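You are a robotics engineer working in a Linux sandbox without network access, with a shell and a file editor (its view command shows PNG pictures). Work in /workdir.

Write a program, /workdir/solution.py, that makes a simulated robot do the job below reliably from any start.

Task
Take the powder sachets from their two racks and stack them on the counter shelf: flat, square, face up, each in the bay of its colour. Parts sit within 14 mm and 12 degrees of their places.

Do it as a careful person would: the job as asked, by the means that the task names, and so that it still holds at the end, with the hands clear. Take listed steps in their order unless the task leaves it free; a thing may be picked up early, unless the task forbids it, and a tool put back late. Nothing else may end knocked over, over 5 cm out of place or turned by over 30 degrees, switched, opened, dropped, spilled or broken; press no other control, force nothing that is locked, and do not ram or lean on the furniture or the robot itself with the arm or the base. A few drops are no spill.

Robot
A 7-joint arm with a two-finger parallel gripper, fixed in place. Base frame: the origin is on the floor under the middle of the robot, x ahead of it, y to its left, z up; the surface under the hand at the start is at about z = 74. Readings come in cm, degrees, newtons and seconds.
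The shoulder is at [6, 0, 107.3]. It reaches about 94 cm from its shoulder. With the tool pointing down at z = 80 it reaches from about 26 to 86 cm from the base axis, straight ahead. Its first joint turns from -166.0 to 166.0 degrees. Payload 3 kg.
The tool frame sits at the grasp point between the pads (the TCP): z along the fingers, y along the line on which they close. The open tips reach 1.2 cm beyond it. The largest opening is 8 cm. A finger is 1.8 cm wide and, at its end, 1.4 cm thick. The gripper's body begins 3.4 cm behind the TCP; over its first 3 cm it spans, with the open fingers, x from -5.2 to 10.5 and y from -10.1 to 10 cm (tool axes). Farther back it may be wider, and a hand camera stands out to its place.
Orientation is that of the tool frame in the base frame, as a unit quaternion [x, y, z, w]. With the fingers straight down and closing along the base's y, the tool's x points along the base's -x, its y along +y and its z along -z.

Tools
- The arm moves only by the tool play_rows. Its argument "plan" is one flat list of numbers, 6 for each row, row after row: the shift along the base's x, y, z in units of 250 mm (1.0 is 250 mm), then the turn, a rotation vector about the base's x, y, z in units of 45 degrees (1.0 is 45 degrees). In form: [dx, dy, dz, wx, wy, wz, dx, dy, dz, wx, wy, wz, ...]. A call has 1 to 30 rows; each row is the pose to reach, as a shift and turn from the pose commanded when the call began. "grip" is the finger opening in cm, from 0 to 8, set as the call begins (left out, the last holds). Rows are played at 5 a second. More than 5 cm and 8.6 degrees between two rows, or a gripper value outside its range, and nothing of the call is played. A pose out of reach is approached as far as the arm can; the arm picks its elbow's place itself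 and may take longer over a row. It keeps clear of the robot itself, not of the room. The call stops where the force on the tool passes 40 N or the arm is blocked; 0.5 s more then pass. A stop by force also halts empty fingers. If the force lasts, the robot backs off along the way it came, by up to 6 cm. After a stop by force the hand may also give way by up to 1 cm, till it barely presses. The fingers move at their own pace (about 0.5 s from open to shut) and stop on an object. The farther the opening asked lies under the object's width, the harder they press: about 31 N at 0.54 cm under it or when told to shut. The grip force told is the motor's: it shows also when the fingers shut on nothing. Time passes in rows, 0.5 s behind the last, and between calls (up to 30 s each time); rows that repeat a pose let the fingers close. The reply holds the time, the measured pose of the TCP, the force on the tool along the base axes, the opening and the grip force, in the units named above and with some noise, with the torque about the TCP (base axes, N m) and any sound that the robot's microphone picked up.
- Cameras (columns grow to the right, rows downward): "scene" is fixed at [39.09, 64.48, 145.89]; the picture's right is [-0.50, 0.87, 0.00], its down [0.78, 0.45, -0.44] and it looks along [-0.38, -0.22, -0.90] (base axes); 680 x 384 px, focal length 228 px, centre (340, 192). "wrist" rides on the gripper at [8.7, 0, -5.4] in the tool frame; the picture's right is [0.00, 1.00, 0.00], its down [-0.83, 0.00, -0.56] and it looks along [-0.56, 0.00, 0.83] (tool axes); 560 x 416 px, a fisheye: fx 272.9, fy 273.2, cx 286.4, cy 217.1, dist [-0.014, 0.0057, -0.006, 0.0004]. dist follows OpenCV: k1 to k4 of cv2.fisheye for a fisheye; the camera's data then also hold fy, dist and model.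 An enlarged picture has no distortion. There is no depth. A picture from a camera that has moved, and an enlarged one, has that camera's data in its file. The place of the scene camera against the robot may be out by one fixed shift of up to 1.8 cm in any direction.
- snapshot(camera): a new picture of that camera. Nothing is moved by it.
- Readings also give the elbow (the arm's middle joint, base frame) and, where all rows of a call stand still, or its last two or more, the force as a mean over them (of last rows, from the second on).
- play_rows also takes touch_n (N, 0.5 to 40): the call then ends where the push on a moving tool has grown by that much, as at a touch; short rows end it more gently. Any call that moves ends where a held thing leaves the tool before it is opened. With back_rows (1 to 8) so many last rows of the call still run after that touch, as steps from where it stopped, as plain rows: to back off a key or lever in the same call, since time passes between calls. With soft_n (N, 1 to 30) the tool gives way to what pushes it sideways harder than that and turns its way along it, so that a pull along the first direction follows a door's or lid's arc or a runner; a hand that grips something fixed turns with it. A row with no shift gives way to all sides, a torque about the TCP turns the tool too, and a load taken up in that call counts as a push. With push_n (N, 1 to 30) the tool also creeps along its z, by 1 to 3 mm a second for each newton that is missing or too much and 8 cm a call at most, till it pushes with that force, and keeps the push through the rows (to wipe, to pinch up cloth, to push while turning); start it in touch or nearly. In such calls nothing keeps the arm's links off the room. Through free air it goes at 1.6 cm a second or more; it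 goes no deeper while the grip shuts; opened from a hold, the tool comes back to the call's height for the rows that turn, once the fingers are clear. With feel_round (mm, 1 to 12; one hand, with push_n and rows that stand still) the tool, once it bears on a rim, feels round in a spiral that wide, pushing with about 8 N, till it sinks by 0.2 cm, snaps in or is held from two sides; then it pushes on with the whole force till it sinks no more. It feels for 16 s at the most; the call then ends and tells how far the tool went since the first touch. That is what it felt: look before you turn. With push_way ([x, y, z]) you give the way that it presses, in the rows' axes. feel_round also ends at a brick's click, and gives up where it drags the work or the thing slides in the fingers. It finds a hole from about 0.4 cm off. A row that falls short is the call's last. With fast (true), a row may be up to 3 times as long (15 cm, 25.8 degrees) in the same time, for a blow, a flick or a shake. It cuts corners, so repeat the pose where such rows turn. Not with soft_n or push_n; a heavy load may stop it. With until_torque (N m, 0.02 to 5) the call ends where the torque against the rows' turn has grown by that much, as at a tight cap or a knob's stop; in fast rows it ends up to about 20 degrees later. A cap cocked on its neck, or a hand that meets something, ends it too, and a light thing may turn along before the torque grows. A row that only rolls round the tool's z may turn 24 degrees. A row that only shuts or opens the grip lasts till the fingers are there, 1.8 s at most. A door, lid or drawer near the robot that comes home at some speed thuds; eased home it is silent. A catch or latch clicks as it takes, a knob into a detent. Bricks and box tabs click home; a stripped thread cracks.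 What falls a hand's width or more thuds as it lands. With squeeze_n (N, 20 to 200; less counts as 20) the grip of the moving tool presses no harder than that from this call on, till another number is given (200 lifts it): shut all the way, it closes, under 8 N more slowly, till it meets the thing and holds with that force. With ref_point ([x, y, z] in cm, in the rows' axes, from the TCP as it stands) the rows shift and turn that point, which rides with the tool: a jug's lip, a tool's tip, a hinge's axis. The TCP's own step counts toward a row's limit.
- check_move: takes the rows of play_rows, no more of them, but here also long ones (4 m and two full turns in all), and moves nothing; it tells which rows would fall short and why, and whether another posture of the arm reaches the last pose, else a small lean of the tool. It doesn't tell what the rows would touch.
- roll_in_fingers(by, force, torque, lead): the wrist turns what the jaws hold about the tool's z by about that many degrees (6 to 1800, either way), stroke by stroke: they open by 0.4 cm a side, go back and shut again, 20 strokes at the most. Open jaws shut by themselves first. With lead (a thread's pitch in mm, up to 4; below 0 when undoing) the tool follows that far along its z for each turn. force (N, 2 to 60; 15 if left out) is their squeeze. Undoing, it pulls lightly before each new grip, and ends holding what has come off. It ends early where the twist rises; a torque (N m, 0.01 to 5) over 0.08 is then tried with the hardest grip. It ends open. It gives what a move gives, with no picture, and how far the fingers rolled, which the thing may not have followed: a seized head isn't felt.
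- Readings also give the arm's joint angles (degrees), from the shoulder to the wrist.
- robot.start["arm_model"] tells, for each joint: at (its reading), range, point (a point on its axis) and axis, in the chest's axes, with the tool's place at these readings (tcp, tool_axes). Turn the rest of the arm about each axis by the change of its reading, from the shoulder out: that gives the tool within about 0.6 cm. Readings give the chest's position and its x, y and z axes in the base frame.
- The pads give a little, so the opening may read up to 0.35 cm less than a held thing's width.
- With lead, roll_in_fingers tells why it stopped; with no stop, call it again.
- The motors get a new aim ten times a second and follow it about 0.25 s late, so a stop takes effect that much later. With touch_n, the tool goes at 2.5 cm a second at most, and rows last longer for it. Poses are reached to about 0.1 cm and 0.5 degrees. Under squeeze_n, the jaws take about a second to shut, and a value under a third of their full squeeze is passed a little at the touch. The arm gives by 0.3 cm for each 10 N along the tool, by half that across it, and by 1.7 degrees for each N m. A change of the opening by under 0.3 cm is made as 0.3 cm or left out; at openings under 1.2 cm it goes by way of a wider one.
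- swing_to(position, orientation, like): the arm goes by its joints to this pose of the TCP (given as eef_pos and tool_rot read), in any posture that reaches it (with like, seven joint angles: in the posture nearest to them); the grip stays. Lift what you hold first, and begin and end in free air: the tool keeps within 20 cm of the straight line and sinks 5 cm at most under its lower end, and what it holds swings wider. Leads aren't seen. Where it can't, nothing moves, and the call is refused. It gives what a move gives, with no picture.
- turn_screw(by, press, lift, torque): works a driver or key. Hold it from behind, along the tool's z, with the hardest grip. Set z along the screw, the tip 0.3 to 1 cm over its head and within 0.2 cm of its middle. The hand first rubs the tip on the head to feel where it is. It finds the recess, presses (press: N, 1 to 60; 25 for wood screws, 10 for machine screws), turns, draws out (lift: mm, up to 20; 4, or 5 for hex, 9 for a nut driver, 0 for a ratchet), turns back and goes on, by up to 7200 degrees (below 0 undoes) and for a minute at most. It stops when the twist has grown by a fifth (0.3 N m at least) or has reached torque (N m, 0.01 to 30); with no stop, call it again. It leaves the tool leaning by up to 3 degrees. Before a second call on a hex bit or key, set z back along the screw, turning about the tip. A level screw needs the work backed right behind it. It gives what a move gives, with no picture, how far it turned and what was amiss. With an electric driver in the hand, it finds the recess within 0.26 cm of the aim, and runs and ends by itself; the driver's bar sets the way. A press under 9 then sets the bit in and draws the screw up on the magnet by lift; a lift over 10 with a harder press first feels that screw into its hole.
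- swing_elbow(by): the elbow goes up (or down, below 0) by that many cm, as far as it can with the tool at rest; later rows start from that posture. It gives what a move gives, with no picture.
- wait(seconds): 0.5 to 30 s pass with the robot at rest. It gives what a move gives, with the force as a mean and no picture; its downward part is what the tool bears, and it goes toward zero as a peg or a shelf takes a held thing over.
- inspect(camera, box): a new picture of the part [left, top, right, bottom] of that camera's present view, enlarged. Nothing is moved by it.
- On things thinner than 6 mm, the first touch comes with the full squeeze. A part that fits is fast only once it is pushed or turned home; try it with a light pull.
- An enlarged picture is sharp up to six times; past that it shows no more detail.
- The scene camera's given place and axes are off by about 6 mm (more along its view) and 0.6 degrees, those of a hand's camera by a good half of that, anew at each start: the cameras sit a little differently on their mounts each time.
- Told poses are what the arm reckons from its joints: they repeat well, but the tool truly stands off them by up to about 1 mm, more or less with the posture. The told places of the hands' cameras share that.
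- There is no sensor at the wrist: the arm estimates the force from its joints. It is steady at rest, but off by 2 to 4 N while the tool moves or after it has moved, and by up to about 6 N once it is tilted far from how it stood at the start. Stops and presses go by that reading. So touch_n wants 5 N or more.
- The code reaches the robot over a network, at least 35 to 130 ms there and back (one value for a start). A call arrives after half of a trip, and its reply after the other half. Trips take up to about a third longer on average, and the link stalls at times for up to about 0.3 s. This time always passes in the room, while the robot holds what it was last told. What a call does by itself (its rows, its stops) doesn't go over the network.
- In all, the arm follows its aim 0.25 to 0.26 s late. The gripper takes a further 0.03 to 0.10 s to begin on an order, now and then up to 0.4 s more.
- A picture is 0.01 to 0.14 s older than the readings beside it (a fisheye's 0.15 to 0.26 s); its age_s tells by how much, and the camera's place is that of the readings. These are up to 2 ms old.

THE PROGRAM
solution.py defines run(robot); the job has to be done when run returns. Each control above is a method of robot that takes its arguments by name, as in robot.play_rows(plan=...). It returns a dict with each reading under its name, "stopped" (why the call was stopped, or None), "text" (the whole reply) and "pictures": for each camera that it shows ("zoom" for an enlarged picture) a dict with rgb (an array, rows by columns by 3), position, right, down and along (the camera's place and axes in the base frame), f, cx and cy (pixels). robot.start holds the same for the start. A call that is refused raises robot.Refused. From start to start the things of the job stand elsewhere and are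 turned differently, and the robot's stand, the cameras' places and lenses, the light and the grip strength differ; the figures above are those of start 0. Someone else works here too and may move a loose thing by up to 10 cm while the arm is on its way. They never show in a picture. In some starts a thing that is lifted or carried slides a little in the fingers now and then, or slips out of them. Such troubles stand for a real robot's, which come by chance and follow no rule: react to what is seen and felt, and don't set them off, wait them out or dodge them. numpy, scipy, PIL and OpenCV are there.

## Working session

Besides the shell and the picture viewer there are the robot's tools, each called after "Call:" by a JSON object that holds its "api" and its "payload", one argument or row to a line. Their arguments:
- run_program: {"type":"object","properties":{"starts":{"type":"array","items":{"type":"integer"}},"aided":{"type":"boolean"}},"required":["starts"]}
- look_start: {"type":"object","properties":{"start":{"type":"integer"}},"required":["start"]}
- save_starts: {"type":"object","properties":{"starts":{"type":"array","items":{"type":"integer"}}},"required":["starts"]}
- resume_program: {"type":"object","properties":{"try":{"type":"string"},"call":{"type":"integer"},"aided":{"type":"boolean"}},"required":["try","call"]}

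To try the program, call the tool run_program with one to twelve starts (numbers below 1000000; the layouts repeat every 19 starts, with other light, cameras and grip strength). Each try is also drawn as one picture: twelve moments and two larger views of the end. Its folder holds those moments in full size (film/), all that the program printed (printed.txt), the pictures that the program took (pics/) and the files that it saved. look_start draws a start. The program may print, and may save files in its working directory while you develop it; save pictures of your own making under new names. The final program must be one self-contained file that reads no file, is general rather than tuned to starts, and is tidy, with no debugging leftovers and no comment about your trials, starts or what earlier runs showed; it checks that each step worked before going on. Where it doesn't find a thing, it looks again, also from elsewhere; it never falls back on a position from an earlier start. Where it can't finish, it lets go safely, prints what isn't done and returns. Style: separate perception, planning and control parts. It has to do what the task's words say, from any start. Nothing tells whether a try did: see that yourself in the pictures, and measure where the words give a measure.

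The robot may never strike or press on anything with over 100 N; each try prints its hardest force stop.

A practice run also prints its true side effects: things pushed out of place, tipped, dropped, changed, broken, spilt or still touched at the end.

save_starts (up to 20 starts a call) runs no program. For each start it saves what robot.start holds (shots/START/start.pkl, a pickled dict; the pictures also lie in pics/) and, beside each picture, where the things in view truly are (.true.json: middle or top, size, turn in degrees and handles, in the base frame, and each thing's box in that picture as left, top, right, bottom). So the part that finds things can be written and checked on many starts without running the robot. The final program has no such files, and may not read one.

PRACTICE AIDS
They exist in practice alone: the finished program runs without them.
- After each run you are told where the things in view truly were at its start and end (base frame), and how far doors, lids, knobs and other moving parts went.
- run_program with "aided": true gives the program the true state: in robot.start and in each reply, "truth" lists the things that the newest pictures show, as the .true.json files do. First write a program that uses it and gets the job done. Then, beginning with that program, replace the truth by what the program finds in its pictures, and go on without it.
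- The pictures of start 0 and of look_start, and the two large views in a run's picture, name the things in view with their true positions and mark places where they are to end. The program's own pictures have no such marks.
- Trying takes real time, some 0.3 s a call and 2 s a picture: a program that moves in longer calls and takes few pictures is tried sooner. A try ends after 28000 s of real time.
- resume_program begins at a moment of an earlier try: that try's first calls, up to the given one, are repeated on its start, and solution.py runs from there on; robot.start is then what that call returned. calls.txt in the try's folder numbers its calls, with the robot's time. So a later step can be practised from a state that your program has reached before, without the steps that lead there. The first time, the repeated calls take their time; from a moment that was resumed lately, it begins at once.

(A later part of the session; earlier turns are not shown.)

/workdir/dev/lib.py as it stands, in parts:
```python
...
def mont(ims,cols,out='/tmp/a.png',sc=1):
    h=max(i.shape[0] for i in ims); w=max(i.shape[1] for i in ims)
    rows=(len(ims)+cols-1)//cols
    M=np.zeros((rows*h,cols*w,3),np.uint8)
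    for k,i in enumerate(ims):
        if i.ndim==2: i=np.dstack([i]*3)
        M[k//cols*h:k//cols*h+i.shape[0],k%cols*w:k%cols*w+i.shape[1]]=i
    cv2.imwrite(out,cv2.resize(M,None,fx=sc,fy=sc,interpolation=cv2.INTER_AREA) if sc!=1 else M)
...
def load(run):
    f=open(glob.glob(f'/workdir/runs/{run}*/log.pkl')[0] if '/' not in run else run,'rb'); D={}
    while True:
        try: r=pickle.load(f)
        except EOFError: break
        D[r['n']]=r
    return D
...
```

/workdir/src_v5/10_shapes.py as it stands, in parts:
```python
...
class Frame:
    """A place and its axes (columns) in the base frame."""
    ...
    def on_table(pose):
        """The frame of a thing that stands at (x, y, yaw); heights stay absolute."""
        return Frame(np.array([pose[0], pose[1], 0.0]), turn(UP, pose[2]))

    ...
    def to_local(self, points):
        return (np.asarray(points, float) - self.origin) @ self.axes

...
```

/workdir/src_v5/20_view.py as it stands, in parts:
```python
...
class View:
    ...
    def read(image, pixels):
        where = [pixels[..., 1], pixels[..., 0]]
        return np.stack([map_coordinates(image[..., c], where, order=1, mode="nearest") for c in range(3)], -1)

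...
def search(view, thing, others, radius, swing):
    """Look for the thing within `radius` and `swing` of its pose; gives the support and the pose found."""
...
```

```bash
cd /workdir; diff src_v5/60_job.py src/60_job.py; cat dev/build.sh dev/x5.py; cat dev/harness.py 2>/dev/null | head -80; ls dev
```

```text
233c233
<         if arm.carry(entry):
---
>         if arm.carry(*plan_carry(shelf, arm.tool, entry)):
318,323d317
<     def drag(self, path):
<         """Press the fingertips on a stray and slide it over the counter."""
<         arm, (first, *way) = self.arm, path
<         self.reach_down(first.shifted(-UP), LAY_OPENING)
<         arm.move(*(at_height(place, arm.tool.origin[2]) for place in way), step=0.5, spin=4.0, push_n=7)
< 
327,335c321,331
<         for bay in (0, BAYS - 1):
<             goal = astride_wall(home, bay)
<             if np.linalg.norm(goal.origin - astride_wall(shelf.pose, bay).origin) > slack:
<                 self.survey.approach(shelf, over_bay(shelf, bay, SWING, 90))
<                 if self.reach_down(astride_wall(shelf.pose, bay), PICK_OPENING):
<                     arm.grip(0)
<                     arm.move(goal, step=0.3, touch_n=20)
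<                 self.let_go()
<                 self.survey.update(arm.look(), shelf)
---
>         for _ in range(4):
>             if not any(self.survey.update(view, shelf) for view in arm.views_from(shelf_views(shelf))):
>                 return
>             off = [np.linalg.norm(astride_wall(home, bay).origin - astride_wall(shelf.pose, bay).origin) for bay in range(BAYS)]
>             if max(off) < slack:
>                 return
>             bay = 1 if min(off) > 0.6 * max(off) else int(np.argmax(off))
>             if self.reach_down(astride_wall(shelf.pose, bay), PICK_OPENING):
>                 arm.grip(0)
>                 arm.move(astride_wall(home, bay), step=0.3, touch_n=20)
>             self.let_go()
352,354d347
<         if path := plan_drag(shelf, stray, relief, self.arm.kinematics):
<             self.drag(path)
<             raise Setback("it fell and could not be brought to the shelf's lip")
#!/bin/sh
cd /workdir; cat src/*.py > solution.py; [ "$1" = final ] || cat dev/harness.py $1 >> solution.py; python3 -c "import solution"
# drops on the way, then the rescue
import random
class Arm(Arm):
    left = 1e9; armed = False; dropped = False
    def move(arm, *goals, **o):
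        if not (o.get('fast') and arm.armed): return super().move(*goals, **o)
        arm.armed = False; path = [arm.tool]
        for goal in goals:
            last = path[-1]; n = int(max(np.linalg.norm(goal.origin - last.origin) / 5, np.linalg.norm(last.turn_to(goal)) / 16)) + 1
            path += [last.toward(goal, (k + 1) / n) for k in range(n)]
        if arm.left >= len(path) - 1:
            arm.left -= len(path) - 1; return super().move(*goals, **o)
        k = int(arm.left); arm.left = arm.rnd.uniform(0, GAP); arm.dropped = True; o.update(step=5.5, spin=17)
        super().move(*path[1:k + 1], **o)
        at = sl(arm.tool.origin); yaw = np.degrees(np.arctan2(arm.tool.axes[1, 0], arm.tool.axes[0, 0])) - JOB[0].shelf.pose[2]
        super().move(*path[k + 1:], grip=1.7, **o); arm.grip(2.3)
        LOG('DROP', JOB[0].now, JOB[0].shelf.counts, f'{k}/{len(path) - 1}', at, 'yaw', round(wrap(2 * yaw) / 2), 'call', arm.robot.n)
        return False
GAP = 50
class Job(Job):
    drops = 0; bad = set()
    def transfer(s, rack, slot, bay):
        if s.drops >= 7 or bay in s.bad: return
        s.now = s.shelf.colours[bay]; s.arm.armed = min(s.shelf.counts) > 0; s.arm.dropped = False
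        try: super().transfer(rack, slot, bay)
        except Setback as e:
            s.bad.add(bay); LOG('RESULT FAIL', e); s.drops += 1; raise
        if s.arm.dropped: s.drops += 1; LOG('RESULT ok')
    def work(s):
        s.arm.rnd = random.Random(SEED + s.arm.state['eef_pos'][0] + s.arm.state['eef_pos'][1]); s.arm.left = s.arm.rnd.uniform(0, GAP)
        s.survey.find_shelf()
        for side in (1, -1): s.survey.find_rack(side)
        for bay in (0, 2, 1): s.fill(bay, most=1)
        for bay in range(3): s.fill(bay)
        s.survey.racks = []
SEED = 0


# ---- development harness ----
import pickle, time, traceback
np.set_printoptions(precision=2, suppress=True, linewidth=200)
def LOG(*a):
    with open('out.txt', 'a') as f: print(*[round(float(x), 3) if isinstance(x, (float, np.floating)) else x for x in a], file=f)
class Spy:
    KNOWN = ('time','eef_pos','tool_rot','force','torque','finger_gap','grip_force','joint angles','elbow','chest position','chest axes',"joints allow a turn about the tool's z of", 'mean force')
    def __init__(s, r):
        s.r = r; s.start = r.start; s.Refused = r.Refused; s.n = 0; s.last = r.start; s.pics = []; s.seen = []; s.job = None
        s.truth(r.start)
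    def truth(s, o):
        for t in o.get('truth', []):
            c = np.array(t['centre']); key = np.r_[c, t.get('tilt', 0) / 10]
            if s.n and s.last['grip_force'] > 8 and 'sachet' in t['name'] and c[2] > 88:
                LOG('      H', s.job.arm.tool.to_local(c), t.get('tilt'), round(t['foot_top_z'][1] - t['foot_top_z'][0], 1))
            elif all(np.abs(key - k).max() > 0.35 for k in s.seen):
                s.seen.append(key)
                if s.n > 12 and (abs(c[2] - 79.3) > .15 or 'sachet' not in t['name']): LOG('      T', t['name'][-12:], t['centre'], t['yaw'], t.get('tilt'), t.get('foot_top_z'))
    def __getattr__(s, name):
        def call(**kw):
            try: o = getattr(s.r, name)(**kw)
            except s.r.Refused as e:
                LOG('   !! REFUSED', name, e); raise
            s.n += 1
            if 'eef_pos' in o:
                s.last = o
                ex = [l[:110] for l in o['text'].split('\n') if l.split(':')[0] not in s.KNOWN and l != o['stopped']]
                if len(kw.get('plan', [])) != 6 or ex or o['stopped']:
                    LOG(f'   #{s.n}', name[:5], o['time'], o['eef_pos'], 'F', o['force'], 'g', o['finger_gap'], o['grip_force'], 'q', [round(x) for x in o['joint angles']], (o['stopped'] or '')[:70], *ex)
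            else:
                p = {k: dict(v, rgb=cv2.imencode('.png', np.asarray(v['rgb'], np.uint8))[1]) for k, v in o['pictures'].items()}
                j = s.job
                rec = dict(n=s.n, pictures=p, truth=o.get('truth'), state={k: s.last[k] for k in ('eef_pos', 'tool_rot', 'finger_gap', 'time')}, mount=j.arm.mount,
                           shelf=j.shelf and dict(vars(j.shelf)), racks=[dict(pose=r.pose, slots=[x and (x.colour, x.facing) for x in r.slots]) for r in j.survey.racks])
                with open('log.pkl', 'ab') as f: pickle.dump(rec, f)
                LOG(f'   #{s.n} pic')
                s.truth(o)
            return o
        return call
def spy_on(name, say, owner=None):
    f = getattr(owner, name) if owner else globals()[name]
    def g(*a, **k):
        r = f(*a, **k); w = say(r, *a)
        if w: LOG(name, *w)
        return r
    setattr(owner, name, g) if owner else globals().__setitem__(name, g)
spy_on('best_fit', lambda r, v, t, *a: (t, r[0], r[1], r[1] - t.pose))
spy_on('calibrate', lambda r, v, t: (t.pose, *r, len(v)))
spy_on('match_band', lambda r, v, s, b, l: (b, s.counts[b], l, *r))
spy_on('judge_slots', lambda r, R: (''.join('-' if not x else '?' if x is UNREAD else x.colour[0].upper() if x.facing < 0 else x.colour[0] for x in r), len(R)))
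#spy_on('posture', lambda r, k, g: ('!! NONE', g.origin) if r is None else (), Kinematics)
def sl(p): return Frame.on_table(JOB[0].shelf.pose).to_local(p).round(1)
JOB = []
spy_on('fit_stray', lambda r, m, _: (len(m), r[0], r[1].origin, *in_shelf(JOB[0].shelf, r[1]), 'up' if r[1].axes[2, 2] > 0 else 'down'))
spy_on('plan_pinch', lambda r, *a: (r.hold, r.opening, r.cost, 'z', r.path[0].axes[:, 2] @ Frame.on_table(JOB[0].shelf.pose).axes, sl(r.path[0].origin), sl(r.path[-1].origin)) if r else ('none',))
spy_on('plan_scoop', lambda r, *a: (r.hold, r.side, r.lean, sl(r.pushing[0].origin), sl(r.raising[0].origin)) if r else ('none',))
spy_on('stack_grown', lambda r, *a: (r,))
_Setback = Setback
class Setback(_Setback):
    def __init__(s, m):
        super().__init__(m); LOG('!! SETBACK', m)
_Job, _run = Job, run
class Job(_Job):
    def __init__(s, robot):
        super().__init__(robot); robot.job = s; JOB.append(s)
    def transfer(s, rack, slot, bay):
        LOG('== transfer', rack, slot, bay, s.shelf.counts, 'drawn', rack.drawn); return super().transfer(rack, slot, bay)
    def tip_over(s, laying):
        LOG('stood', s.arm.tool.origin[2] - laying.standing().origin[2]); return super().tip_over(laying)
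def run(robot):
    t = time.process_time(); spy = Spy(robot)
    _run(spy)
    LOG('cpu', time.process_time() - t)
acc.py
base.py
build.sh
cam.py
drops.py
e1.py
e2.py
e3.py
e4.py
e5.py
falls.py
h1.py
h2.py
h3.py
h4.py
h5.py
h6.py
h7.py
harness.py
k1.py
k2.py
kin.py
last.sh
lib.py
mkres.py
mkset.py
mont.py
res.sh
shelves.pkl
sum.sh
x1.py
x2.py
x3.py
x4.py
x5.py
y1.py
y10.py
y11.py
y12.py
y2.py
y3.py
y4.py
y5.py
y6.py
y7.py
y8.py
y9.py
z1.py
z2.py
z3.py
z4.py
```

```bash
cd /workdir; ls runs/021_start21 runs/021_start21/film | head -40; grep -n -A3 -B3 '#114 ' runs/021_start21/out.txt | cut -c1-230; grep -n -A2 -B2 -E '#(103|142) ' runs/021_start23/out.txt | cut -c1-230;  grep -n -A2 -B2 -E '#(184) ' runs/021_start28/out.txt | cut -c1-230; cat dev/res.sh dev/mkres.py dev/last.sh dev/lib.py
```

```text
runs/021_start21:
calls.txt
film
film.png
log.pkl
out.txt
pics
printed.txt
solution.py

runs/021_start21/film:
00_0s.png
01_32s.png
02_72s.png
03_97s.png
04_123s.png
05_179s.png
06_224s.png
07_314s.png
08_392s.png
09_485s.png
10_666s.png
11_719s.png
128-   #111 play_ 176.7 [81.63, 21.36, 82.22] F [1.2, -1.9, 0.6] g 1.2 42.2 q [15, 64, 2, 54, -2, 62, 56] 
129-   #112 pic
130-   #113 play_ 179.4 [81.64, 21.36, 95.92] F [-0.3, -1.0, -0.5] g 1.2 42.4 q [15, 55, 2, 50, -2, 75, 56] 
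131:   #114 play_ 182.1 [40.67, 39.32, 95.97] F [0.0, -0.2, 1.1] g 0.0 31.9 q [34, 6, 19, 129, -23, 50, 23] stopped in row 11: the held thing left the tool; the commanded pose is
132-DROP orange [3, 0, 0] natural [-0.05 10.14]
133-   #115 play_ 183.8 [40.7, 39.31, 96.0] F [0.1, -0.8, 1.7] g 2.3 0.0 q [34, 6, 19, 129, -23, 50, 23]  heard: thud, thud
134-   #116 play_ 184.8 [40.68, 39.3, 100.98] F [-0.2, -1.6, 2.3] g 2.3 0.1 q [33, 2, 20, 126, -19, 56, 19] 
118-   #101 pic
119-   #102 play_ 158.6 [64.69, -32.54, 96.02] F [1.7, -0.6, -0.5] g 1.23 32.5 q [-29, 28, 0, 97, 0, 56, 76] 
120:   #103 play_ 161.2 [52.29, 12.09, 95.97] F [0.6, -0.7, -0.7] g 0.0 23.7 q [-3, 0, 22, 136, -19, 51, 35] stopped in row 10: the held thing left the tool; the commanded pose is
121-DROP orange [3, 0, 0] natural [0.49 8.22]
122-   #104 play_ 162.8 [52.29, 12.06, 95.97] F [0.3, -0.4, -0.6] g 2.29 0.0 q [-4, 0, 22, 136, -18, 51, 35] 
--
159-   #140 pic
160-   #141 play_ 221.5 [47.81, -28.06, 96.05] F [1.4, 0.8, -1.0] g 1.23 32.8 q [-22, 1, -12, 135, 0, 44, 71] 
161:   #142 play_ 224.8 [50.81, 3.75, 95.96] F [0.9, -0.4, 0.1] g 0.0 26.0 q [4, -2, 2, 137, -5, 55, -101] stopped in row 14: the held thing left the tool; the commanded pose is
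162-DROP orange [3, 0, 0] natural [-1.   -0.11]
163-   #143 play_ 226.4 [50.81, 3.76, 95.96] F [1.0, 0.0, -0.3] g 2.29 0.0 q [4, -2, 2, 137, -5, 55, -101] 
215-   #183 pic
216-best_fit the shelf 0.8 [44.28 49.9  44.9 ] [ 0.01  0.05 -0.07]
217:   #184 play_ 310.3 [45.58, 48.63, 85.86] F [-2.7, -0.9, 0.3] g 0.0 17.6 q [50, 31, 4, 107, -25, 47, -153] stopped in row 6: the held thing left the tool; the commanded pose is 
218-DROP purple [6, 0, 0] natural [ 0.02 -1.81]
219-   #185 play_ 311.9 [45.58, 48.62, 85.85] F [-2.7, -1.1, 0.2] g 2.3 0.1 q [50, 31, 4, 107, -25, 47, -153] 
#!/bin/sh
# rescue digest
for d in /workdir/runs/$1_start${2:-*}; do echo "== $d"; awk '/^DROP/{on=1} /^RESULT/{print; on=0} on' $d/out.txt | grep -E '^(DROP|RESULT|fit_stray|plan_|stack_grown|!!)|   !!|stopped' | grep -v 'plan_.* none' | sed -E 's/^fit_stray [0-9] ([-0-9.]+) \[[^]]*\]/  fit \1/; s/np.float64//g; s/(\.[0-9])[0-9]+/\1/g; s/Hold\(face=/(/; s/ +/ /g; s/ #([0-9]+) .* q \[.*\] (stopped.*)/ #\1 \2/' | cut -c1-${3:-130}; done
# usage: mkres.py RUN_startS CALL body.py  -> builds solution.py that restores the survey state as of that call
exec(open('/workdir/dev/lib.py').read())
import subprocess
run,call,body=sys.argv[1],int(sys.argv[2]),sys.argv[3]
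D=load(f'/workdir/runs/{run}/log.pkl'); r=D[max(n for n in D if n<=call)]
s=int(run.split('start')[1]); import os
st=pickle.load(open(f'/workdir/shots/{s if os.path.exists(f"/workdir/shots/{s}") else s%19}/start.pkl','rb'))
nxt=D[min([n for n in D if n>call] or [max(D)])]
L=lambda x:np.asarray(x).tolist()
txt=f'''
MODEL = {dict(arm_model=st['arm_model'], **{'chest position':st['chest position']})!r}
def restore(robot):
    robot.start = dict(robot.start, **MODEL); robot.n = {call}
    job = Job(robot); job.arm.mount = np.array({L(r['mount'])})
    job.survey.shelf = Shelf(np.array({L(r['shelf']['pose'])}), {r['shelf']['colours']}, {nxt['shelf']['counts']})
    job.survey.racks = [Rack(np.array(p), 1 - 2 * i, [y and Sachet(*y) for y in sl_]) for i, (p, sl_) in enumerate({[(L(x['pose']),x['slots']) for x in nxt['racks']]})]
    return job
def T(job, tag='', cam='scene'):
    o = job.arm.robot.r.snapshot(camera=cam); F = Frame.on_table(job.shelf.pose); out = []
    job.arm.robot.n += 1
    cv2.imwrite(f't{{job.arm.robot.n}}.png', np.asarray(o['pictures'][cam]['rgb'], np.uint8)[:, :, ::-1])
    for t in o.get('truth', []):
        c = F.to_local(t['centre'])
        if abs(c[1]) < 22 and 'rack' not in t['name'] and ('sachet' in t['name'] or 'shelf' in t['name']): out.append(f"{{t['name'][-5:]}} {{c.round(2)}} y{{wrap(t['yaw']-job.shelf.pose[2]-90):.0f}} t{{t.get('tilt')}} {{t.get('foot_top_z')}}")
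    LOG('TT', tag, sl(job.arm.tool.origin), 'F', (np.array(job.arm.state['force']) @ F.axes).round(1), ' | '.join(out))
def run(robot):
    experiment(restore(Spy(robot)))
'''
open('/tmp/res_head.py','w').write(txt+open(body).read())
subprocess.run(['/workdir/dev/build.sh','/tmp/res_head.py'])
#!/bin/sh
cd /workdir; d=$(ls -d runs/*_start* | tail -1); grep -E '^TT|stopped|!!|best_fit the shelf|fit_stray|plan_' $d/out.txt | sed -E "s, stopped in row.*, STOP,; s,achet ,,g" | cut -c1-${1:-190}; cat $d/printed.txt
import glob,pickle,sys,time,json
exec(''.join(open(f).read() for f in sorted(glob.glob('/workdir/src/*.py'))))
np.set_printoptions(precision=2,suppress=True,linewidth=200)
def survey(s,run='006'):
    L=pickle.load(open(f'/workdir/runs/{run}_start{s}/log.pkl','rb'))
    return dict(L)
def true_racks(s):
    t=json.load(open(f'/workdir/shots/{s%19}/pics/000_scene.true.json'))['things']
    c=np.array([x['centre'] for x in t]); out=[]
    for g in (c[:9],c[9:]):
        k=np.arange(len(g))-4; A=np.polyfit(k,g[:,:2],1)
        out.append(np.array([A[1,0],A[1,1],np.degrees(np.arctan2(A[0,1],A[0,0]))]))
    return out
def draw(view,things,sc=2):
    im=cv2.resize((255*(view.rgb[:,:,::-1]/255)**.75).astype(np.uint8),None,fx=sc,fy=sc,interpolation=cv2.INTER_CUBIC)
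    for t in things:
        p=Frame.on_table(t.pose).to_base(t.edges()[0]); p=p[view.sees(p,things)]
        for u in view.project(p): cv2.circle(im,tuple(np.rint((u+.5)*sc-.5).astype(int)),1,(255,255,0),-1)
    return im
def mont(ims,cols,out='/tmp/a.png',sc=1):
    h=max(i.shape[0] for i in ims); w=max(i.shape[1] for i in ims)
    rows=(len(ims)+cols-1)//cols
    M=np.zeros((rows*h,cols*w,3),np.uint8)
    for k,i in enumerate(ims):
        if i.ndim==2: i=np.dstack([i]*3)
        M[k//cols*h:k//cols*h+i.shape[0],k%cols*w:k%cols*w+i.shape[1]]=i
    cv2.imwrite(out,cv2.resize(M,None,fx=sc,fy=sc,interpolation=cv2.INTER_AREA) if sc!=1 else M)
def mkview(D,n,mount=np.zeros(6),gap=8):
    st=D['start']; f=lambda p:Frame(np.array(p['position'],float),np.array([p['right'],p['down'],p['along']],float).T)
    c0=f(st['pictures']['wrist']); T0=Frame(np.array(st['eef_pos']),Rotation.from_quat(st['tool_rot']).as_matrix())
    c=f(D[n]['pictures']['wrist'])
    tool=Frame(c.to_base(c0.to_local(T0.origin)),c.axes@c0.axes.T@T0.axes)
    return View(D[n]['pictures']['wrist'],tool,hand_solids(gap),mount)

def scatter(x,y,cols,size=400,rad=2):
    im=np.full((size,size,3),255,np.uint8); x=np.asarray(x);y=np.asarray(y)
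    x0,x1,y0,y1=x.min(),x.max(),y.min(),y.max()
    f=lambda a,b:(int(35+(a-x0)/(x1-x0)*(size-45)),int(size-20-(b-y0)/(y1-y0)*(size-30)))
    for t in np.linspace(0,1,5):
        a=x0+t*(x1-x0); b=y0+t*(y1-y0)
        cv2.putText(im,f'{a:.2f}',(f(a,y0)[0]-15,size-4),0,.35,(0,0,0),1); cv2.putText(im,f'{b:.2f}',(0,f(x0,b)[1]+4),0,.35,(0,0,0),1)
    for a,b,c,r in zip(x,y,cols,np.broadcast_to(rad,x.shape)): cv2.circle(im,f(a,b),int(r),c,-1)
    return im
BGR=[(0,140,255),(200,0,160),(0,170,0),(90,90,90)]

def load(run):
    f=open(glob.glob(f'/workdir/runs/{run}*/log.pkl')[0] if '/' not in run else run,'rb'); D={}
    while True:
        try: r=pickle.load(f)
        except EOFError: break
        D[r['n']]=r
    return D
def pic(r,cam=None):
    p=r['pictures'][cam or list(r['pictures'])[0]]; return dict(p,rgb=cv2.imdecode(p['rgb'],1))
def rview(r):
    s=r['state']; v=View(pic(r),Frame(np.array(s['eef_pos']),Rotation.from_quat(s['tool_rot']).as_matrix()),hand_solids(s['finger_gap']),r['mount'])
    sh=r['shelf'] and Shelf(**r['shelf'])
    racks=[Rack(x['pose'],1-2*i,[y and Sachet(*y) for y in x['slots']]) for i,x in enumerate(r['racks'])]
    return v,sh,racks
def bgr(r,g=.75): return (255*(pic(r)['rgb'][:,:,::-1]/255)**g).astype(np.uint8)

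def true_rack(r,rack):
    F=Frame.on_table(rack.pose); P=[];K=[]
    for t in r['truth']:
        c=F.to_local(t['centre'])
        if 'rack' in t['name'] and np.hypot(*c[:2])<3: return np.array([*t['centre'][:2],rack.pose[2]+wrap(2*(t['yaw']+90-rack.pose[2]))/2])
        if 'powder' in t['name'] and abs(c[2]-79.3)<.15 and abs(c[1])<3 and abs(c[0])<16 and t['tilt']>80: P.append(t['centre'][:2]);K.append(round(c[0]/3.5))
    if len(K)<3: return None
    A=np.polyfit(K,np.array(P),1); return np.array([A[1,0],A[1,1],np.degrees(np.arctan2(A[0,1],A[0,0]))])
```

```bash
cd /workdir; python3 - <<'E'
exec(open('dev/lib.py').read())
import re
seen={}
for d in sorted(glob.glob('runs/0*_start*')):
    try: t=open(d+'/out.txt').read()
    except: continue
    m=re.search(r'^calibrate \[(.*?)\]',t,re.M)
    if m: seen[int(d.split('start')[1])%19]=np.array([float(x) for x in m.group(1).split()])
for s in sorted(seen):
    p=seen[s]; F=Frame.on_table(p); print(s,p, 'shoulder in shelf frame',F.to_local([6,0,0])[:2].round(1))
ims=[cv2.imread(f'shots/{s}/pics/000_scene.png') for s in (0,3,10,8)]
mont(ims,2)
E
```

```text
0 [48.04 32.27 44.86] shoulder in shelf frame [-52.6   6.8]
1 [33.62 39.31 45.19] shoulder in shelf frame [-47.4  -8.1]
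2 [47.83 32.21 44.8 ] shoulder in shelf frame [-52.4   6.6]
3 [33.64 39.3  44.34] shoulder in shelf frame [-47.2  -8.8]
4 [51.89  4.05 -0.09] shoulder in shelf frame [-45.9  -4.1]
5 [47.95 46.58 44.9 ] shoulder in shelf frame [-62.6  -3.4]
6 [44.46 28.73 44.87] shoulder in shelf frame [-47.5   6.8]
7 [47.78 39.49 45.03] shoulder in shelf frame [-57.5   1.6]
8 [40.85 39.4  45.16] shoulder in shelf frame [-52.5  -3.1]
9 [44.41 49.93 45.1 ] shoulder in shelf frame [-62.5  -8. ]
10 [40.97 46.49 44.95] shoulder in shelf frame [-57.6  -8.2]
11 [54.89 25.05 45.11] shoulder in shelf frame [-52.3  17. ]
12 [46.74  9.12  0.29] shoulder in shelf frame [-40.8  -8.9]
13 [40.76 46.24 45.2 ] shoulder in shelf frame [-57.3  -7.9]
14 [44.23 35.66 45.14] shoulder in shelf frame [-52.2   1.9]
15 [40.71 39.44 44.92] shoulder in shelf frame [-52.4  -3.4]
16 [44.4  35.7  44.91] shoulder in shelf frame [-52.4   1.8]
17 [41.02 32.33 45.  ] shoulder in shelf frame [-47.6   1.9]
18 [44.54 35.82 44.89] shoulder in shelf frame [-52.6   1.8]
```

View /tmp/a.png

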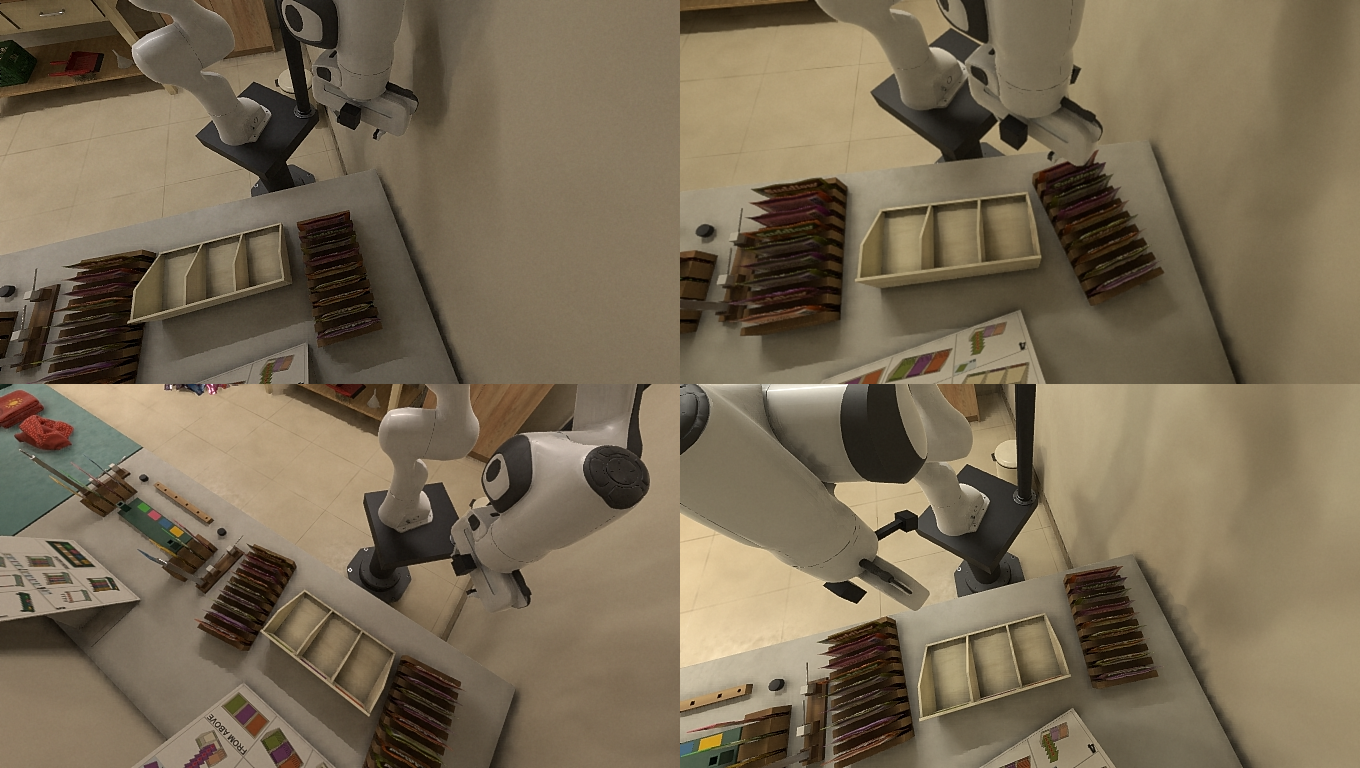

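```bash
cd /workdir; cat dev/z3.py; echo ------; cat dev/z4.py; echo -----; for s in 8 7; do grep -nE '^(DROP|RESULT|fit_stray)' runs/045_start$s/out.txt | cut -c1-170; done; python3 -c "import mujoco" ; python3 -c "import pybullet"; nproc
```

```text
# scoop variants; lays the sachet down again after each
def truth_near(job, near):
    o = job.arm.robot.r.snapshot(camera='wrist'); job.arm.robot.n += 1; F = Frame.on_table(job.shelf.pose)
    c = [(np.linalg.norm(F.to_local(t['centre'])[:2] - near) - t['centre'][2], t) for t in o['truth'] if 'powder' in t['name'] and np.linalg.norm(F.to_local(t['centre'])[:2] - near) < 6.5]
    if not c: return None
    t = min(c, key=lambda x: x[0])[1]
    return np.array(t['centre']), t['yaw'], t.get('tilt')
def experiment(job):
    arm = job.arm; job.let_go(); near = np.array(NEAR); home = job.shelf.pose
    for lean, cut, slide, step in VARIANTS:
        F = Frame.on_table(job.shelf.pose)
        arm.swing(downward(F.to_base((-6, near[1] / 2, 100)), job.shelf.pose[2])); job.survey.update(arm.look(), job.shelf)
        LOG('TT shelf moved', (job.shelf.pose - home))
        job.draw_back(home, 2.5)
        arm.swing(downward(F.to_base((-6, near[1] / 2, 100)), job.shelf.pose[2])); job.survey.update(arm.look(), job.shelf)
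        c, yaw, tilt = truth_near(job, near); near = sl(c)[:2]
        if 10 < tilt < 170: LOG('TT standing', sl(c), tilt); break
        stray = Frame(c, turn(UP, job.shelf.pose[2] + YAW + wrap(4 * (yaw - job.shelf.pose[2])) / 4))
        Scoop.CUT, Scoop.SLIDE = cut, slide
        relief = Relief.from_above(c, job.survey.things()); best = None
        for side in BOTH:
            s = Scoop(job.shelf, stray, side, lean)
            if effort([s.pushing[0], *s.raising[::4], s.raising[-1]], body_points(), relief, arm.kinematics) < np.inf: best = s; break
        if not best: LOG('TT infeasible', lean); continue
        job.reach_down(best.pushing[0], 8); arm.move(*best.pushing[1:], step=0.4, spin=2.0, touch_n=12)
        ok = arm.move(*best.raising, step=step); f = arm.state['force']; arm.grip(0)
        r = truth_near(job, near + (3, 0))
        LOG('TT', sl(c), lean, cut[1], slide, step, '->', ok, f, 'gap', arm.gap, r and (arm.tool.to_local(r[0]), r[2]))
        arm.grip(8); arm.move(*best.raising[::-1][:-2], step=step); arm.move(arm.tool.shifted(-1.5 * heading(job.shelf.pose[2]) + .5 * UP)); arm.rise(HOVER, step=1.5)
A = (0, 10, 30, 50), (0.4, 1.0, 1.7, 2.2); B = (0, 10, 30, 50), (0.3, .7, 1.1, 1.3); C = (0, 10, 30, 50), (0.4, 1.1, 2.1, 2.9)
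------
def zoom(job, tag, point):
    arm = job.arm; v = arm.look(); u = v.project(point)
    o = arm.robot.r.inspect(camera='wrist', box=[int(u[0] - 60), int(u[1] - 45), int(u[0] + 60), int(u[1] + 45)]); arm.robot.n += 1
    cv2.imwrite(f'z_{tag}.png', np.asarray(o['pictures']['zoom']['rgb'], np.uint8)[:, :, ::-1])
def fresh(job, near):
    arm = job.arm; F = Frame.on_table(job.shelf.pose)
    arm.swing(downward(F.to_base((-6, near[1] / 2, 100)), job.shelf.pose[2])); job.survey.update(arm.look(), job.shelf)
    c, yaw, tilt = truth_near(job, near)
    return Frame(c, turn(UP, job.shelf.pose[2] + 90 + wrap(4 * (yaw - job.shelf.pose[2])) / 4)), tilt
def experiment(job):
    arm = job.arm; job.let_go(); near = np.array(NEAR); home = job.shelf.pose
    for leans, stops in (((11, 11), (0, 12, 24, 36, 48, 60, 72, 84)), ((11, -8), (20, 40, 60, 80))):
        job.draw_back(home, 2.)
        stray, tilt = fresh(job, near); near = sl(stray.origin)[:2]
        if 10 < tilt < 170: return
        Scoop.CUT = (0, 10, 30, 60, 90), (0.4, 1.0, 1.8, 2.6, 3.0)
        s = Scoop(job.shelf, stray, -1, 11)
        job.reach_down(s.pushing[0], 8); arm.move(*s.pushing[1:], step=0.4, spin=2.0, touch_n=12)
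        a0 = 0
        for a1 in stops:
            arm.move(*[s.pad(s.edge(a), np.interp(a, (10, 50), leans), depth=0.38) for a in np.linspace(a0, a1, 4)], step=1.5); a0 = a1
            c, yaw, tilt = truth_near(job, near + (2, 0)); loc = sl(c) * 0 + Frame.on_table(job.shelf.pose).to_local(c)
            t = np.radians(tilt); seam = Frame.on_table(job.shelf.pose).to_base(loc + 4.8 * np.array([-np.cos(t), 0, np.sin(t)]))
            LOG('TT', a1, loc, tilt, 'seam in tool', arm.tool.to_local(seam), (np.array(arm.state['force']) @ Frame.on_table(job.shelf.pose).axes).round(1))
            if tilt < 1 and a1: break
            if leans[1] == 11 and a1 in (0, 24, 48): zoom(job, a1, seam)
        arm.rise(HOVER, step=1.5)
    job.draw_back(home, 1.5)
    stray, tilt = fresh(job, near)
    if 10 < tilt < 170: return
    # corner pinch, at the near corner
    F = Frame.on_table(job.shelf.pose); loc = F.to_local(stray.origin)
    corner = loc + (-4.8, -7.75, 0); mid = corner + 2.6 * np.array([.707, .707, 0]); mid[2] = TABLE + 0.15 + 1.28
    t = downward(F.to_base(mid), job.shelf.pose[2] + 45)
    LOG('TT down', job.reach_down(t, 8)); arm.move(rest=8, grip=0, squeeze_n=20)
    LOG('TT corner', arm.gap, arm.state['grip_force'], F.to_local(truth_near(job, near)[0]) - loc)
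    for dz, fw in ((2, 0), (5, .7), (9, 3), (14, 8), (19, 12)):
        arm.move(t.shifted(dz * UP + fw * heading(job.shelf.pose[2] + 45)), step=1.0)
        r = truth_near(job, near); LOG('TT lift', dz, arm.gap, r and (sl(r[0]), r[2]))
        if arm.gap < 1: break
-----
201:DROP orange [4, 1, 1] f 0.08 [ -6.1 -30.7  96. ] yaw -64 call 159
212:fit_stray 4 0.009 [32.37 47.38 83.81] [-0.23 11.72 83.81] -2.002 34.367 down
222:fit_stray 4 0.019 [55.31 19.72 85.69] [ -3.91 -24.17  85.69] 39.45 62.241 up
232:fit_stray 4 0.138 [58.15 15.02 83.35] [ -5.   -29.52  83.35] -88.354 59.661 down
242:fit_stray 4 0.14 [58.48 15.15 82.93] [ -4.61 -29.51  82.93] -84.197 61.289 down
276:RESULT ok
342:DROP purple [6, 2, 1] f 0.22 [-9.2 27.2 96. ] yaw 67 call 279
354:fit_stray 4 0.24 [21.15 34.96 74.49] [-17.15  10.93  74.49] -1.897 4.306 down
364:fit_stray 4 0.301 [21.04 34.97 74.58] [-17.16  10.98  74.58] -2.174 1.162 down
383:RESULT FAIL it fell and lies where the fingers can't get at it
423:DROP green [6, 2, 2] f 0.27 [-12.3 -29.5  96. ] yaw -14 call 343
434:fit_stray 4 0.238 [40.8  13.49 74.46] [-18.28 -18.23  74.46] 25.008 2.375 down
444:fit_stray 4 0.273 [40.71 13.45 74.49] [-18.37 -18.33  74.49] 23.436 0.989 down
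463:RESULT FAIL it fell and lies where the fingers can't get at it
146:DROP orange [1, 1, 1] f 0.4 [ 1.5 23.  95.9] yaw -60 call 124
157:fit_stray 4 0.329 [22.71 40.44 74.64] [-17.05  18.46  74.64] -0.756 2.499 up
167:fit_stray 4 0.413 [22.59 40.35 74.6 ] [-17.28  18.48  74.6 ] -0.731 2.983 up
186:RESULT FAIL it fell and lies where the fingers can't get at it
200:DROP purple [1, 1, 1] f 0.91 [-0.   1.4 95.9] yaw -9 call 169
211:fit_stray 4 0.067 [47.99 40.03 76.64] [ 0.52  0.31 76.64] 0.144 4.578 down
250:RESULT ok
291:DROP purple [1, 3, 1] f 0.92 [ 0.8 -4.3 96.1] yaw -22 call 237
301:fit_stray 4 0.258 [45.05 37.8  79.8 ] [-3.75  0.78 79.8 ] -4.286 2.866 up
337:RESULT ok
403:DROP green [1, 6, 1] f 0.68 [ -0.2 -19.7  96. ] yaw -29 call 323
414:fit_stray 4 0.134 [60.05 23.41 78.73] [ -2.96 -20.48  78.73] -3.343 56.872 up
456:RESULT ok
496:DROP green [1, 6, 3] f 0.17 [ 9.7 22.5 96. ] yaw -83 call 393
507:fit_stray 4 0.224 [53.86 56.28 78.18] [15.37  7.54 78.18] 0.81 37.767 up
526:RESULT FAIL it fell and lies where the fingers can't get at it
2Traceback (most recent call last):
  File "<string>", line 1, in <module>
    import pybullet
ModuleNotFoundError: No module named 'pybullet'
```

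```bash
cd /workdir; python3 -c "import mujoco; print(mujoco.__version__)"; python3 -c "import numba; print(numba.__version__)"; which gcc g++ cc
```

```text
3.10.0Traceback (most recent call last):
  File "<string>", line 1, in <module>
    import numba; print(numba.__version__)
    ^^^^^^^^^^^^
ModuleNotFoundError: No module named 'numba'
which: no gcc in (/usr/local/sbin:/usr/local/bin:/usr/sbin:/usr/bin:/sbin:/bin)
which: no g++ in (/usr/local/sbin:/usr/local/bin:/usr/sbin:/usr/bin:/sbin:/bin)
which: no cc in (/usr/local/sbin:/usr/local/bin:/usr/sbin:/usr/bin:/sbin:/bin)
```

```bash
cd /workdir; grep -h '^TT' runs/051*/out.txt | cut -c1-170 | head -20; python3 - <<'E'
import json
t=json.load(open('shots/0/pics/000_scene.true.json'))
print(t['things'][0]); print({k:v for k,v in t.items() if k!='things'})
E
grep -h '^TT' runs/04[0-3]*/out.txt | cut -c1-200 | head -40
```

```text
TT 0 [-13.76  -1.29  74.7 ] 0 seam in tool [ 0.3  -4.09  0.78] [-3.4  0.4  0.4]
TT 12 [-12.84  -1.22  75.3 ] 12 seam in tool [ 0.4  -4.02  0.87] [-2.3  0.8 -0.8]
TT 24 [-12.    -1.08  75.9 ] 23 seam in tool [ 0.5  -4.08  1.  ] [-4.7 -0.1  0.6]
TT 36 [-11.15  -1.07  76.6 ] 32 seam in tool [ 0.44 -4.33  1.25] [-4.6  1.1 -0.3]
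TT 48 [-11.93  -1.15  74.7 ] 0 seam in tool [ 0.49 -8.64  6.5 ] [ 0.4 -0.4 -1.5]
TT 20 [-12.33  -1.1   75.7 ] 18 seam in tool [ 0.16 -4.07  1.07] [-3.1  1.  -1.1]
TT 40 [-10.92  -0.95  76.9 ] 37 seam in tool [ 0.25 -4.23  1.28] [-3.5  0.8  1.6]
TT 60 [-11.76  -1.1   74.9 ] 2 seam in tool [ 0.18 -8.17  8.58] [0.3 0.4 0. ]
TT 80 [-11.76  -1.1   74.7 ] 0 seam in tool [  0.16 -11.37  10.75] [-0.5  1.5  0.1]
TT down True
TT corner 0.0 0.7 [1.84 2.83 0.  ]
TT lift 2 0.0 (array([-12.3,   2. ,  74.7]), 0)
{'name': 'washing powder sachet', 'centre': [22.4, 51.4, 79.3], 'size': [9.6, 15.5, 1.4], 'yaw': 135.0, 'tilt': 90, 'foot_top_z': [74.5, 84.1], 'box': [297, 212, 350, 232]}
{'time_s': 0.0}
TT result {'d': Setback("it fell and lies where the fingers can't get at it")}
TT {'d': Setback("it fell and lies where the fingers can't get at it")} [  0.   12.  101.5] F [ 1.5  3.  -1. ] achet [-18.46   1.19  74.7 ] y13 t180 [74.0, 75.4] | achet [ 0.44 11.12 77.  ] y180 t0 [7
TT result {'d': Setback('the hand did not get to it')}
TT {'d': Setback('the hand did not get to it')} [ -0.   12.  101.5] F [ 0.7  0.7 -1.7] achet [-14.87   0.15  74.7 ] y83 t180 [74.0, 75.4] | achet [ 0.4  11.19 77.  ] y-180 t0 [76.2, 77.7] | achet [-0.
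TT result {'d': Setback("it fell and could not be brought to the shelf's lip")}
TT {'d': Setback("it fell and could not be brought to the shelf's lip")} [ -0.   12.  101.5] F [ 0.7 -0.6 -1.2] achet [-18.74   7.01  74.7 ] y31 t180 [74.0, 75.4] | achet [ 0.44 11.13 77.  ] y180 t0 [
TT (0, 15)
TT 77.0 True 76.94 [0.5, 1.4, -4.0] None
TT 76.9 True 76.94 [0.6, 1.6, -4.2] None
TT 76.8 False 76.85 [-0.2, 0.7, -1.7] stopped in row 6: the force on the tool passed its limit at 40 N (the readings are from after the stop); the commanded pose is now the measured one
TT 76.7 False 76.81 [-0.3, 2.5, -2.2] stopped in row 7: the force on the tool passed its limit at 55 N (the readings are from after the stop); the commanded pose is now the measured one
TT True 76.84  [-18.5   4.   76.8] F [ 1.8  0.8 -0.3] achet [-18.33   1.61  74.7 ] y13 t180 [74.0, 75.4] | achet [ 0.42 11.12 77.  ] y180 t0 [76.2, 77.7] | achet [-0.28 11.41 75.5 ] y180 t0 [74.8, 76.
TT True 76.82  [-18.5   7.1  76.8] F [ 1.7  1.4 -1.7] achet [-18.26   2.53  74.7 ] y14 t180 [74.0, 75.4] | achet [ 0.42 11.12 77.  ] y180 t0 [76.2, 77.7] | achet [-0.28 11.41 75.5 ] y180 t0 [74.8, 76.
TT True 76.82  [-18.5   7.   76.8] F [ 0.6  1.8 -0.9] achet [-17.84   2.81  74.7 ] y14 t180 [74.0, 75.4] | achet [ 0.42 11.12 77.  ] y180 t0 [76.2, 77.7] | achet [-0.28 11.41 75.5 ] y180 t0 [74.8, 76.
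TT True 76.8  [-18.5   7.   76.8] F [1.  0.6 1.7] achet [-17.76   3.02  74.7 ] y13 t180 [74.0, 75.4] | achet [ 0.42 11.12 77.  ] y180 t0 [76.2, 77.7] | achet [-0.28 11.41 75.5 ] y180 t0 [74.8, 76.2]
TT False 76.8 stopped in row 5: the force on the tool passed its limit at 40 N (the  [-18.5   7.   76.8] F [ 0.4  1.6 -2.1] achet [-17.76   3.16  74.7 ] y13 t180 [74.0, 75.4] | achet [ 0.42 11.12 77. 
```

```bash
cd /workdir; cp src_v5/40_plan.py /tmp/p5.py; sed -n '/^class Scoop/,/^def plan_drag/p' src_v5/40_plan.py; python3 - <<'E'
exec(open('dev/lib.py').read())
import os
L={}
for d in sorted(glob.glob('runs/0*_start*')):
    s=int(d.split('start')[1])%19
    if s in L or not os.path.exists(d+'/log.pkl') or d[5:8]<'013': continue
    try: D=load(d+'/log.pkl')
    except Exception: continue
    if not isinstance(D,dict): continue
    r=[x for x in D.values() if len(x['racks'])==2 and all(y and y[0]!='unread' for k in x['racks'] for y in k['slots'])]
    if r: r=r[0]; L[s]=dict(shelf=r['shelf'],racks=r['racks'])
for s in sorted(L):
    F=Frame.on_table(L[s]['shelf']['pose']); print(s,[np.append(F.to_local([*k['pose'][:2],0])[:2],k['pose'][2]-L[s]['shelf']['pose'][2]).round(1) for k in L[s]['racks']])
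pickle.dump(L,open('dev/layouts.pkl','wb'))
E
grep -hE '^(DROP|RESULT)' runs/045*/out.txt | cut -c1-100 | paste - - | head -40
```

```text
class Scoop:
    """A way to take up a stray that lies flat: one pad of the open, leaning tool pushes it against a wall and raises it.

    In a bay that is the back wall, on the counter the shelf's lip.  The edge holds on the pad by friction
    alone, so the way keeps cutting into the wall, and the light shelf gives by about a centimetre.
    """

    def __init__(self, shelf, stray, side, lean):
        (x, y, _), yaw, _ = in_shelf(shelf, stray)
        self.shelf, self.side, self.lean = shelf, side, lean
        if x > -BAY_DEEP:
            bay = shelf.bay_at(y)
            self.wall, self.level, self.y, self.span, edge = BAY_DEEP, shelf.level(bay), shelf.bay_y(bay), LENGTH, WIDTH
            self.first, self.sink = 15.0, -0.8
            low, high = self.level + 0.05, max(self.level + 0.25, LIP_TOP + 0.55)
        else:
            self.wall, self.level, self.y, self.span, edge = -BAY_DEEP - WALL, TABLE, y, WIDTH, LENGTH
            self.first, self.sink, yaw = 11.0, 0.15, wrap(2 * (yaw - 90)) / 2
            low, high = TABLE + 0.3, TABLE + 0.5
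        middles = [(np.array([x, y, 0]) - 1.5 * heading(yaw), yaw)]
        middles += [(np.array([self.touching(edge, angle), self.y, 0]), angle) for angle in np.linspace(yaw, 0, 5)]
        self.pushing = [self.pad(middle - self.span / 2 * heading(angle) + high * UP, self.first, angle) for middle, angle in middles]
        self.pushing.append(self.pad((self.wall - self.span, self.y, low), self.first))
        self.raising = [self.bearing(slope, self.level + THICK / 2 - low) for slope in np.r_[0:16:2.5, 20:66 - lean:5]]
        self.raising.append(self.in_line())
        face = np.sign(stray.axes[2, 2] * self.raising[-1].axes[:, 1] @ heading(shelf.pose[2]))
        self.hold = Hold(face, self.span, PINCH - 0.3)

    def touching(self, edge, yaw):
        """The x of the sachet's middle as it meets the wall at that angle."""
        return self.wall - self.span / 2 * np.cos(np.radians(yaw)) - edge / 2 * abs(np.sin(np.radians(yaw)))

    def leaning(self, lean, yaw=0.0):
        """The axes of the tool as it leans away from the wall, and its directions toward the wall and to the wrist."""
        leaning = turn(UP, self.shelf.pose[2] + yaw) @ turn((0, 1, 0), -lean)
        return leaning @ downward(UP, 90 * self.side).axes, leaning[:, 0], leaning[:, 2]

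    def pad(self, point, lean, yaw=0.0, depth=0.0):
        """The tool with the near finger's pad at a point in the shelf's frame, `depth` from its tip."""
        axes, ahead, back = self.leaning(lean, yaw)
        return Frame(Frame.on_table(self.shelf.pose).to_base(point) + WIDE_OPENING / 2 * ahead + (TIP - depth) * back, axes)

    def bearing(self, slope, depth):
        """The tool as it bears the near edge; once the sachet is steep, that edge slides up the pad."""
        sin, cos = np.sin(np.radians(slope)), np.cos(np.radians(slope))
        x = self.wall + np.interp(slope, (0, 10, 45), (0.2, 0.75, 1.7)) - self.span * cos
        z = self.level + self.span * sin + max(THICK / 2 - BEVEL * sin, self.sink)
        return self.pad((x, self.y, z), np.interp(slope, (7, 20), (self.first, self.lean)),
                        depth=np.interp(slope + self.lean, (58, 75), (depth, 2.5)))

    def in_line(self):
        axes, _, back = self.leaning(self.lean)
        foot = Frame.on_table(self.shelf.pose).to_base((self.wall + 1.0, self.y, self.level + self.sink))
        return Frame(foot + (self.span - PINCH) * back, axes)


def plan_scoop(shelf, stray, relief, kinematics):
    """The way to take up a stray that lies flat, lengthwise on a stack or crosswise at the lip, or None."""
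    (x, y, z), yaw, slope = in_shelf(shelf, stray)
    bay = shelf.bay_at(y)
    on_stack = x > -BAY_DEEP and abs(yaw) < 35 and shelf.counts[bay] and z < shelf.level(bay) + 2.5
    at_lip = abs(x - AT_LIP) < 2 and abs(yaw) > 78 and z < TABLE + 1.5
    if slope > 15 or abs(y) > 1.4 * BAY_PITCH or not (on_stack or at_lip):
        return None
    for lean, side in product((20.0, 15.0), BOTH):
        scoop = Scoop(shelf, stray, side, lean)
        if effort([scoop.pushing[0], *scoop.raising[::4], scoop.raising[-1]], body_points(), relief, kinematics) < np.inf:
            return scoop
    return None


def plan_drag(shelf, stray, relief, kinematics):
0 [array([ 9.6, 31.1, -0.9]), array([  5.3, -30.4,  -4.4])]
1 [array([-3.7, 29.6,  1.2]), array([  9.1, -31.6,   3.4])]
2 [array([  2.1,  33.3, -10.3]), array([  3.3, -32.8,   4.9])]
3 [array([ 1. , 32.1, 15.3]), array([ -1. , -35.3,   3.4])]
4 [array([-1.9, 34.4, -6.9]), array([ -0.6, -32.9, -15. ])]
5 [array([ 5. , 30.5,  2. ]), array([ -1.9, -30.5,   3.1])]
6 [array([ 2.5, 31.3,  1.2]), array([ -1.6, -34.8,  -4.8])]
7 [array([  2.7,  31.8, -10.2]), array([ 10.5, -32.7,  -2.8])]
8 [array([-1.4, 34.5, -4.7]), array([ -2.8, -34. ,   5.7])]
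9 [array([-0.3, 34.3,  4.3]), array([  2.5, -33.9, -11.1])]
10 [array([ 5. , 31.2,  8.6]), array([  2.6, -31.9,  10.4])]
11 [array([ 8.3, 34.3, -8.9]), array([  2.2, -31.3,  11.9])]
12 [array([  0.5,  33.2, -13. ]), array([  1.2, -32.6,  -2.1])]
13 [array([  1. ,  34.7, -11.8]), array([  7. , -31.8,  -2.4])]
14 [array([ 3.4, 34.6, -6.8]), array([  1.2, -33.6, -12.6])]
15 [array([ 2.6, 29.8,  2.2]), array([ 12. , -32.5,   1.3])]
16 [array([ 2.4, 31.3,  6.5]), array([  0.7, -30.1,   0.7])]
17 [array([  1.5,  34.5, -13.9]), array([  2.3, -30.5,  -7.4])]
18 [array([ 8.9, 31.2,  0.6]), array([  4.5, -33.5,   0.2])]
DROP orange [3, 1, 1] f 0.45 [  9.  -12.5  96. ] yaw -52 call 181	RESULT FAIL it fell and lies where the fingers can't get at it
DROP purple [3, 2, 1] f 0.59 [-0.5 11.6 96. ] yaw 36 call 233	RESULT ok
DROP purple [3, 3, 1] f 0.02 [ 12.2 -30.5  96.1] yaw -90 call 362	RESULT ok
DROP green [3, 6, 1] f 0.22 [  4.2 -26.8  96. ] yaw -74 call 447	RESULT FAIL it fell and lies where the fingers can't get at it
DROP orange [2, 1, 1] f 0.04 [-16.9  28.7  96. ] yaw -85 call 130	RESULT FAIL it fell and lies where the fingers can't get at it
DROP purple [2, 2, 1] f 0.79 [-2.9  4.8 96. ] yaw 20 call 191	RESULT FAIL it did not come up
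DROP green [2, 2, 4] f 0.0 [-0.  29.4 95.9] yaw -89 call 401	RESULT FAIL it fell and was not found again
DROP orange [4, 1, 1] f 0.6 [-0.3 -6.9 96. ] yaw 75 call 170	RESULT FAIL it fell and lies where the fingers can't get at it
DROP purple [4, 1, 1] f 0.76 [-1.7  5.7 96. ] yaw -20 call 215	RESULT FAIL it fell and lies where the fingers can't get at it
DROP green [4, 1, 1] f 0.15 [  2.4 -29.1  96. ] yaw -67 call 260	RESULT ok
DROP green [4, 1, 4] f 0.13 [ 8.1 25.7 95.9] yaw 86 call 345	RESULT ok
DROP orange [2, 1, 1] f 0.69 [-3.7 18.2 96. ] yaw -31 call 124	RESULT FAIL it fell and lies where the fingers can't get at it
DROP purple [2, 3, 1] f 0.66 [  4.7 -12.2  95.9] yaw 88 call 221	RESULT FAIL it fell and lies where the fingers can't get at it
DROP green [2, 3, 2] f 0.53 [ -5.1 -23.4  96. ] yaw 54 call 285	RESULT FAIL it did not come up
DROP orange [3, 1, 1] f 0.18 [  9.6 -22.8  96. ] yaw -72 call 165	RESULT FAIL it fell and was not found again
DROP purple [3, 2, 1] f 0.22 [-12.2  22.9  95.9] yaw 71 call 247	RESULT FAIL it fell and lies where the fingers can't get at it
DROP green [3, 2, 4] f 0.47 [-0.7  9.6 96. ] yaw 48 call 338	RESULT FAIL it fell and lies where the fingers can't get at it
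DROP orange [2, 1, 1] f 0.02 [-11.3  30.7  96. ] yaw -87 call 121	RESULT FAIL it fell and was not found again
DROP purple [2, 4, 1] f 0.47 [  1.  -19.4  96. ] yaw -50 call 241	RESULT ok
DROP purple [2, 5, 1] f 0.72 [ -2.5 -10.7  95.9] yaw -26 call 300	RESULT ok
DROP green [2, 6, 3] f 0.25 [10.1 20.9 96. ] yaw -68 call 446	RESULT ok
DROP green [2, 6, 5] f 0.22 [-3.2 22.2 96. ] yaw -70 call 512	RESULT FAIL it fell and lies where the fingers can't get at it
DROP orange [1, 1, 1] f 0.4 [ 1.5 23.  95.9] yaw -60 call 124	RESULT FAIL it fell and lies where the fingers can't get at it
DROP purple [1, 1, 1] f 0.91 [-0.   1.4 95.9] yaw -9 call 169	RESULT ok
DROP purple [1, 3, 1] f 0.92 [ 0.8 -4.3 96.1] yaw -22 call 237	RESULT ok
DROP green [1, 6, 1] f 0.68 [ -0.2 -19.7  96. ] yaw -29 call 323	RESULT ok
DROP green [1, 6, 3] f 0.17 [ 9.7 22.5 96. ] yaw -83 call 393	RESULT FAIL it fell and lies where the fingers can't get at it
DROP orange [4, 1, 1] f 0.08 [ -6.1 -30.7  96. ] yaw -64 call 159	RESULT ok
DROP purple [6, 2, 1] f 0.22 [-9.2 27.2 96. ] yaw 67 call 279	RESULT FAIL it fell and lies where the fingers can't get at it
DROP green [6, 2, 2] f 0.27 [-12.3 -29.5  96. ] yaw -14 call 343	RESULT FAIL it fell and lies where the fingers can't get at it
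```

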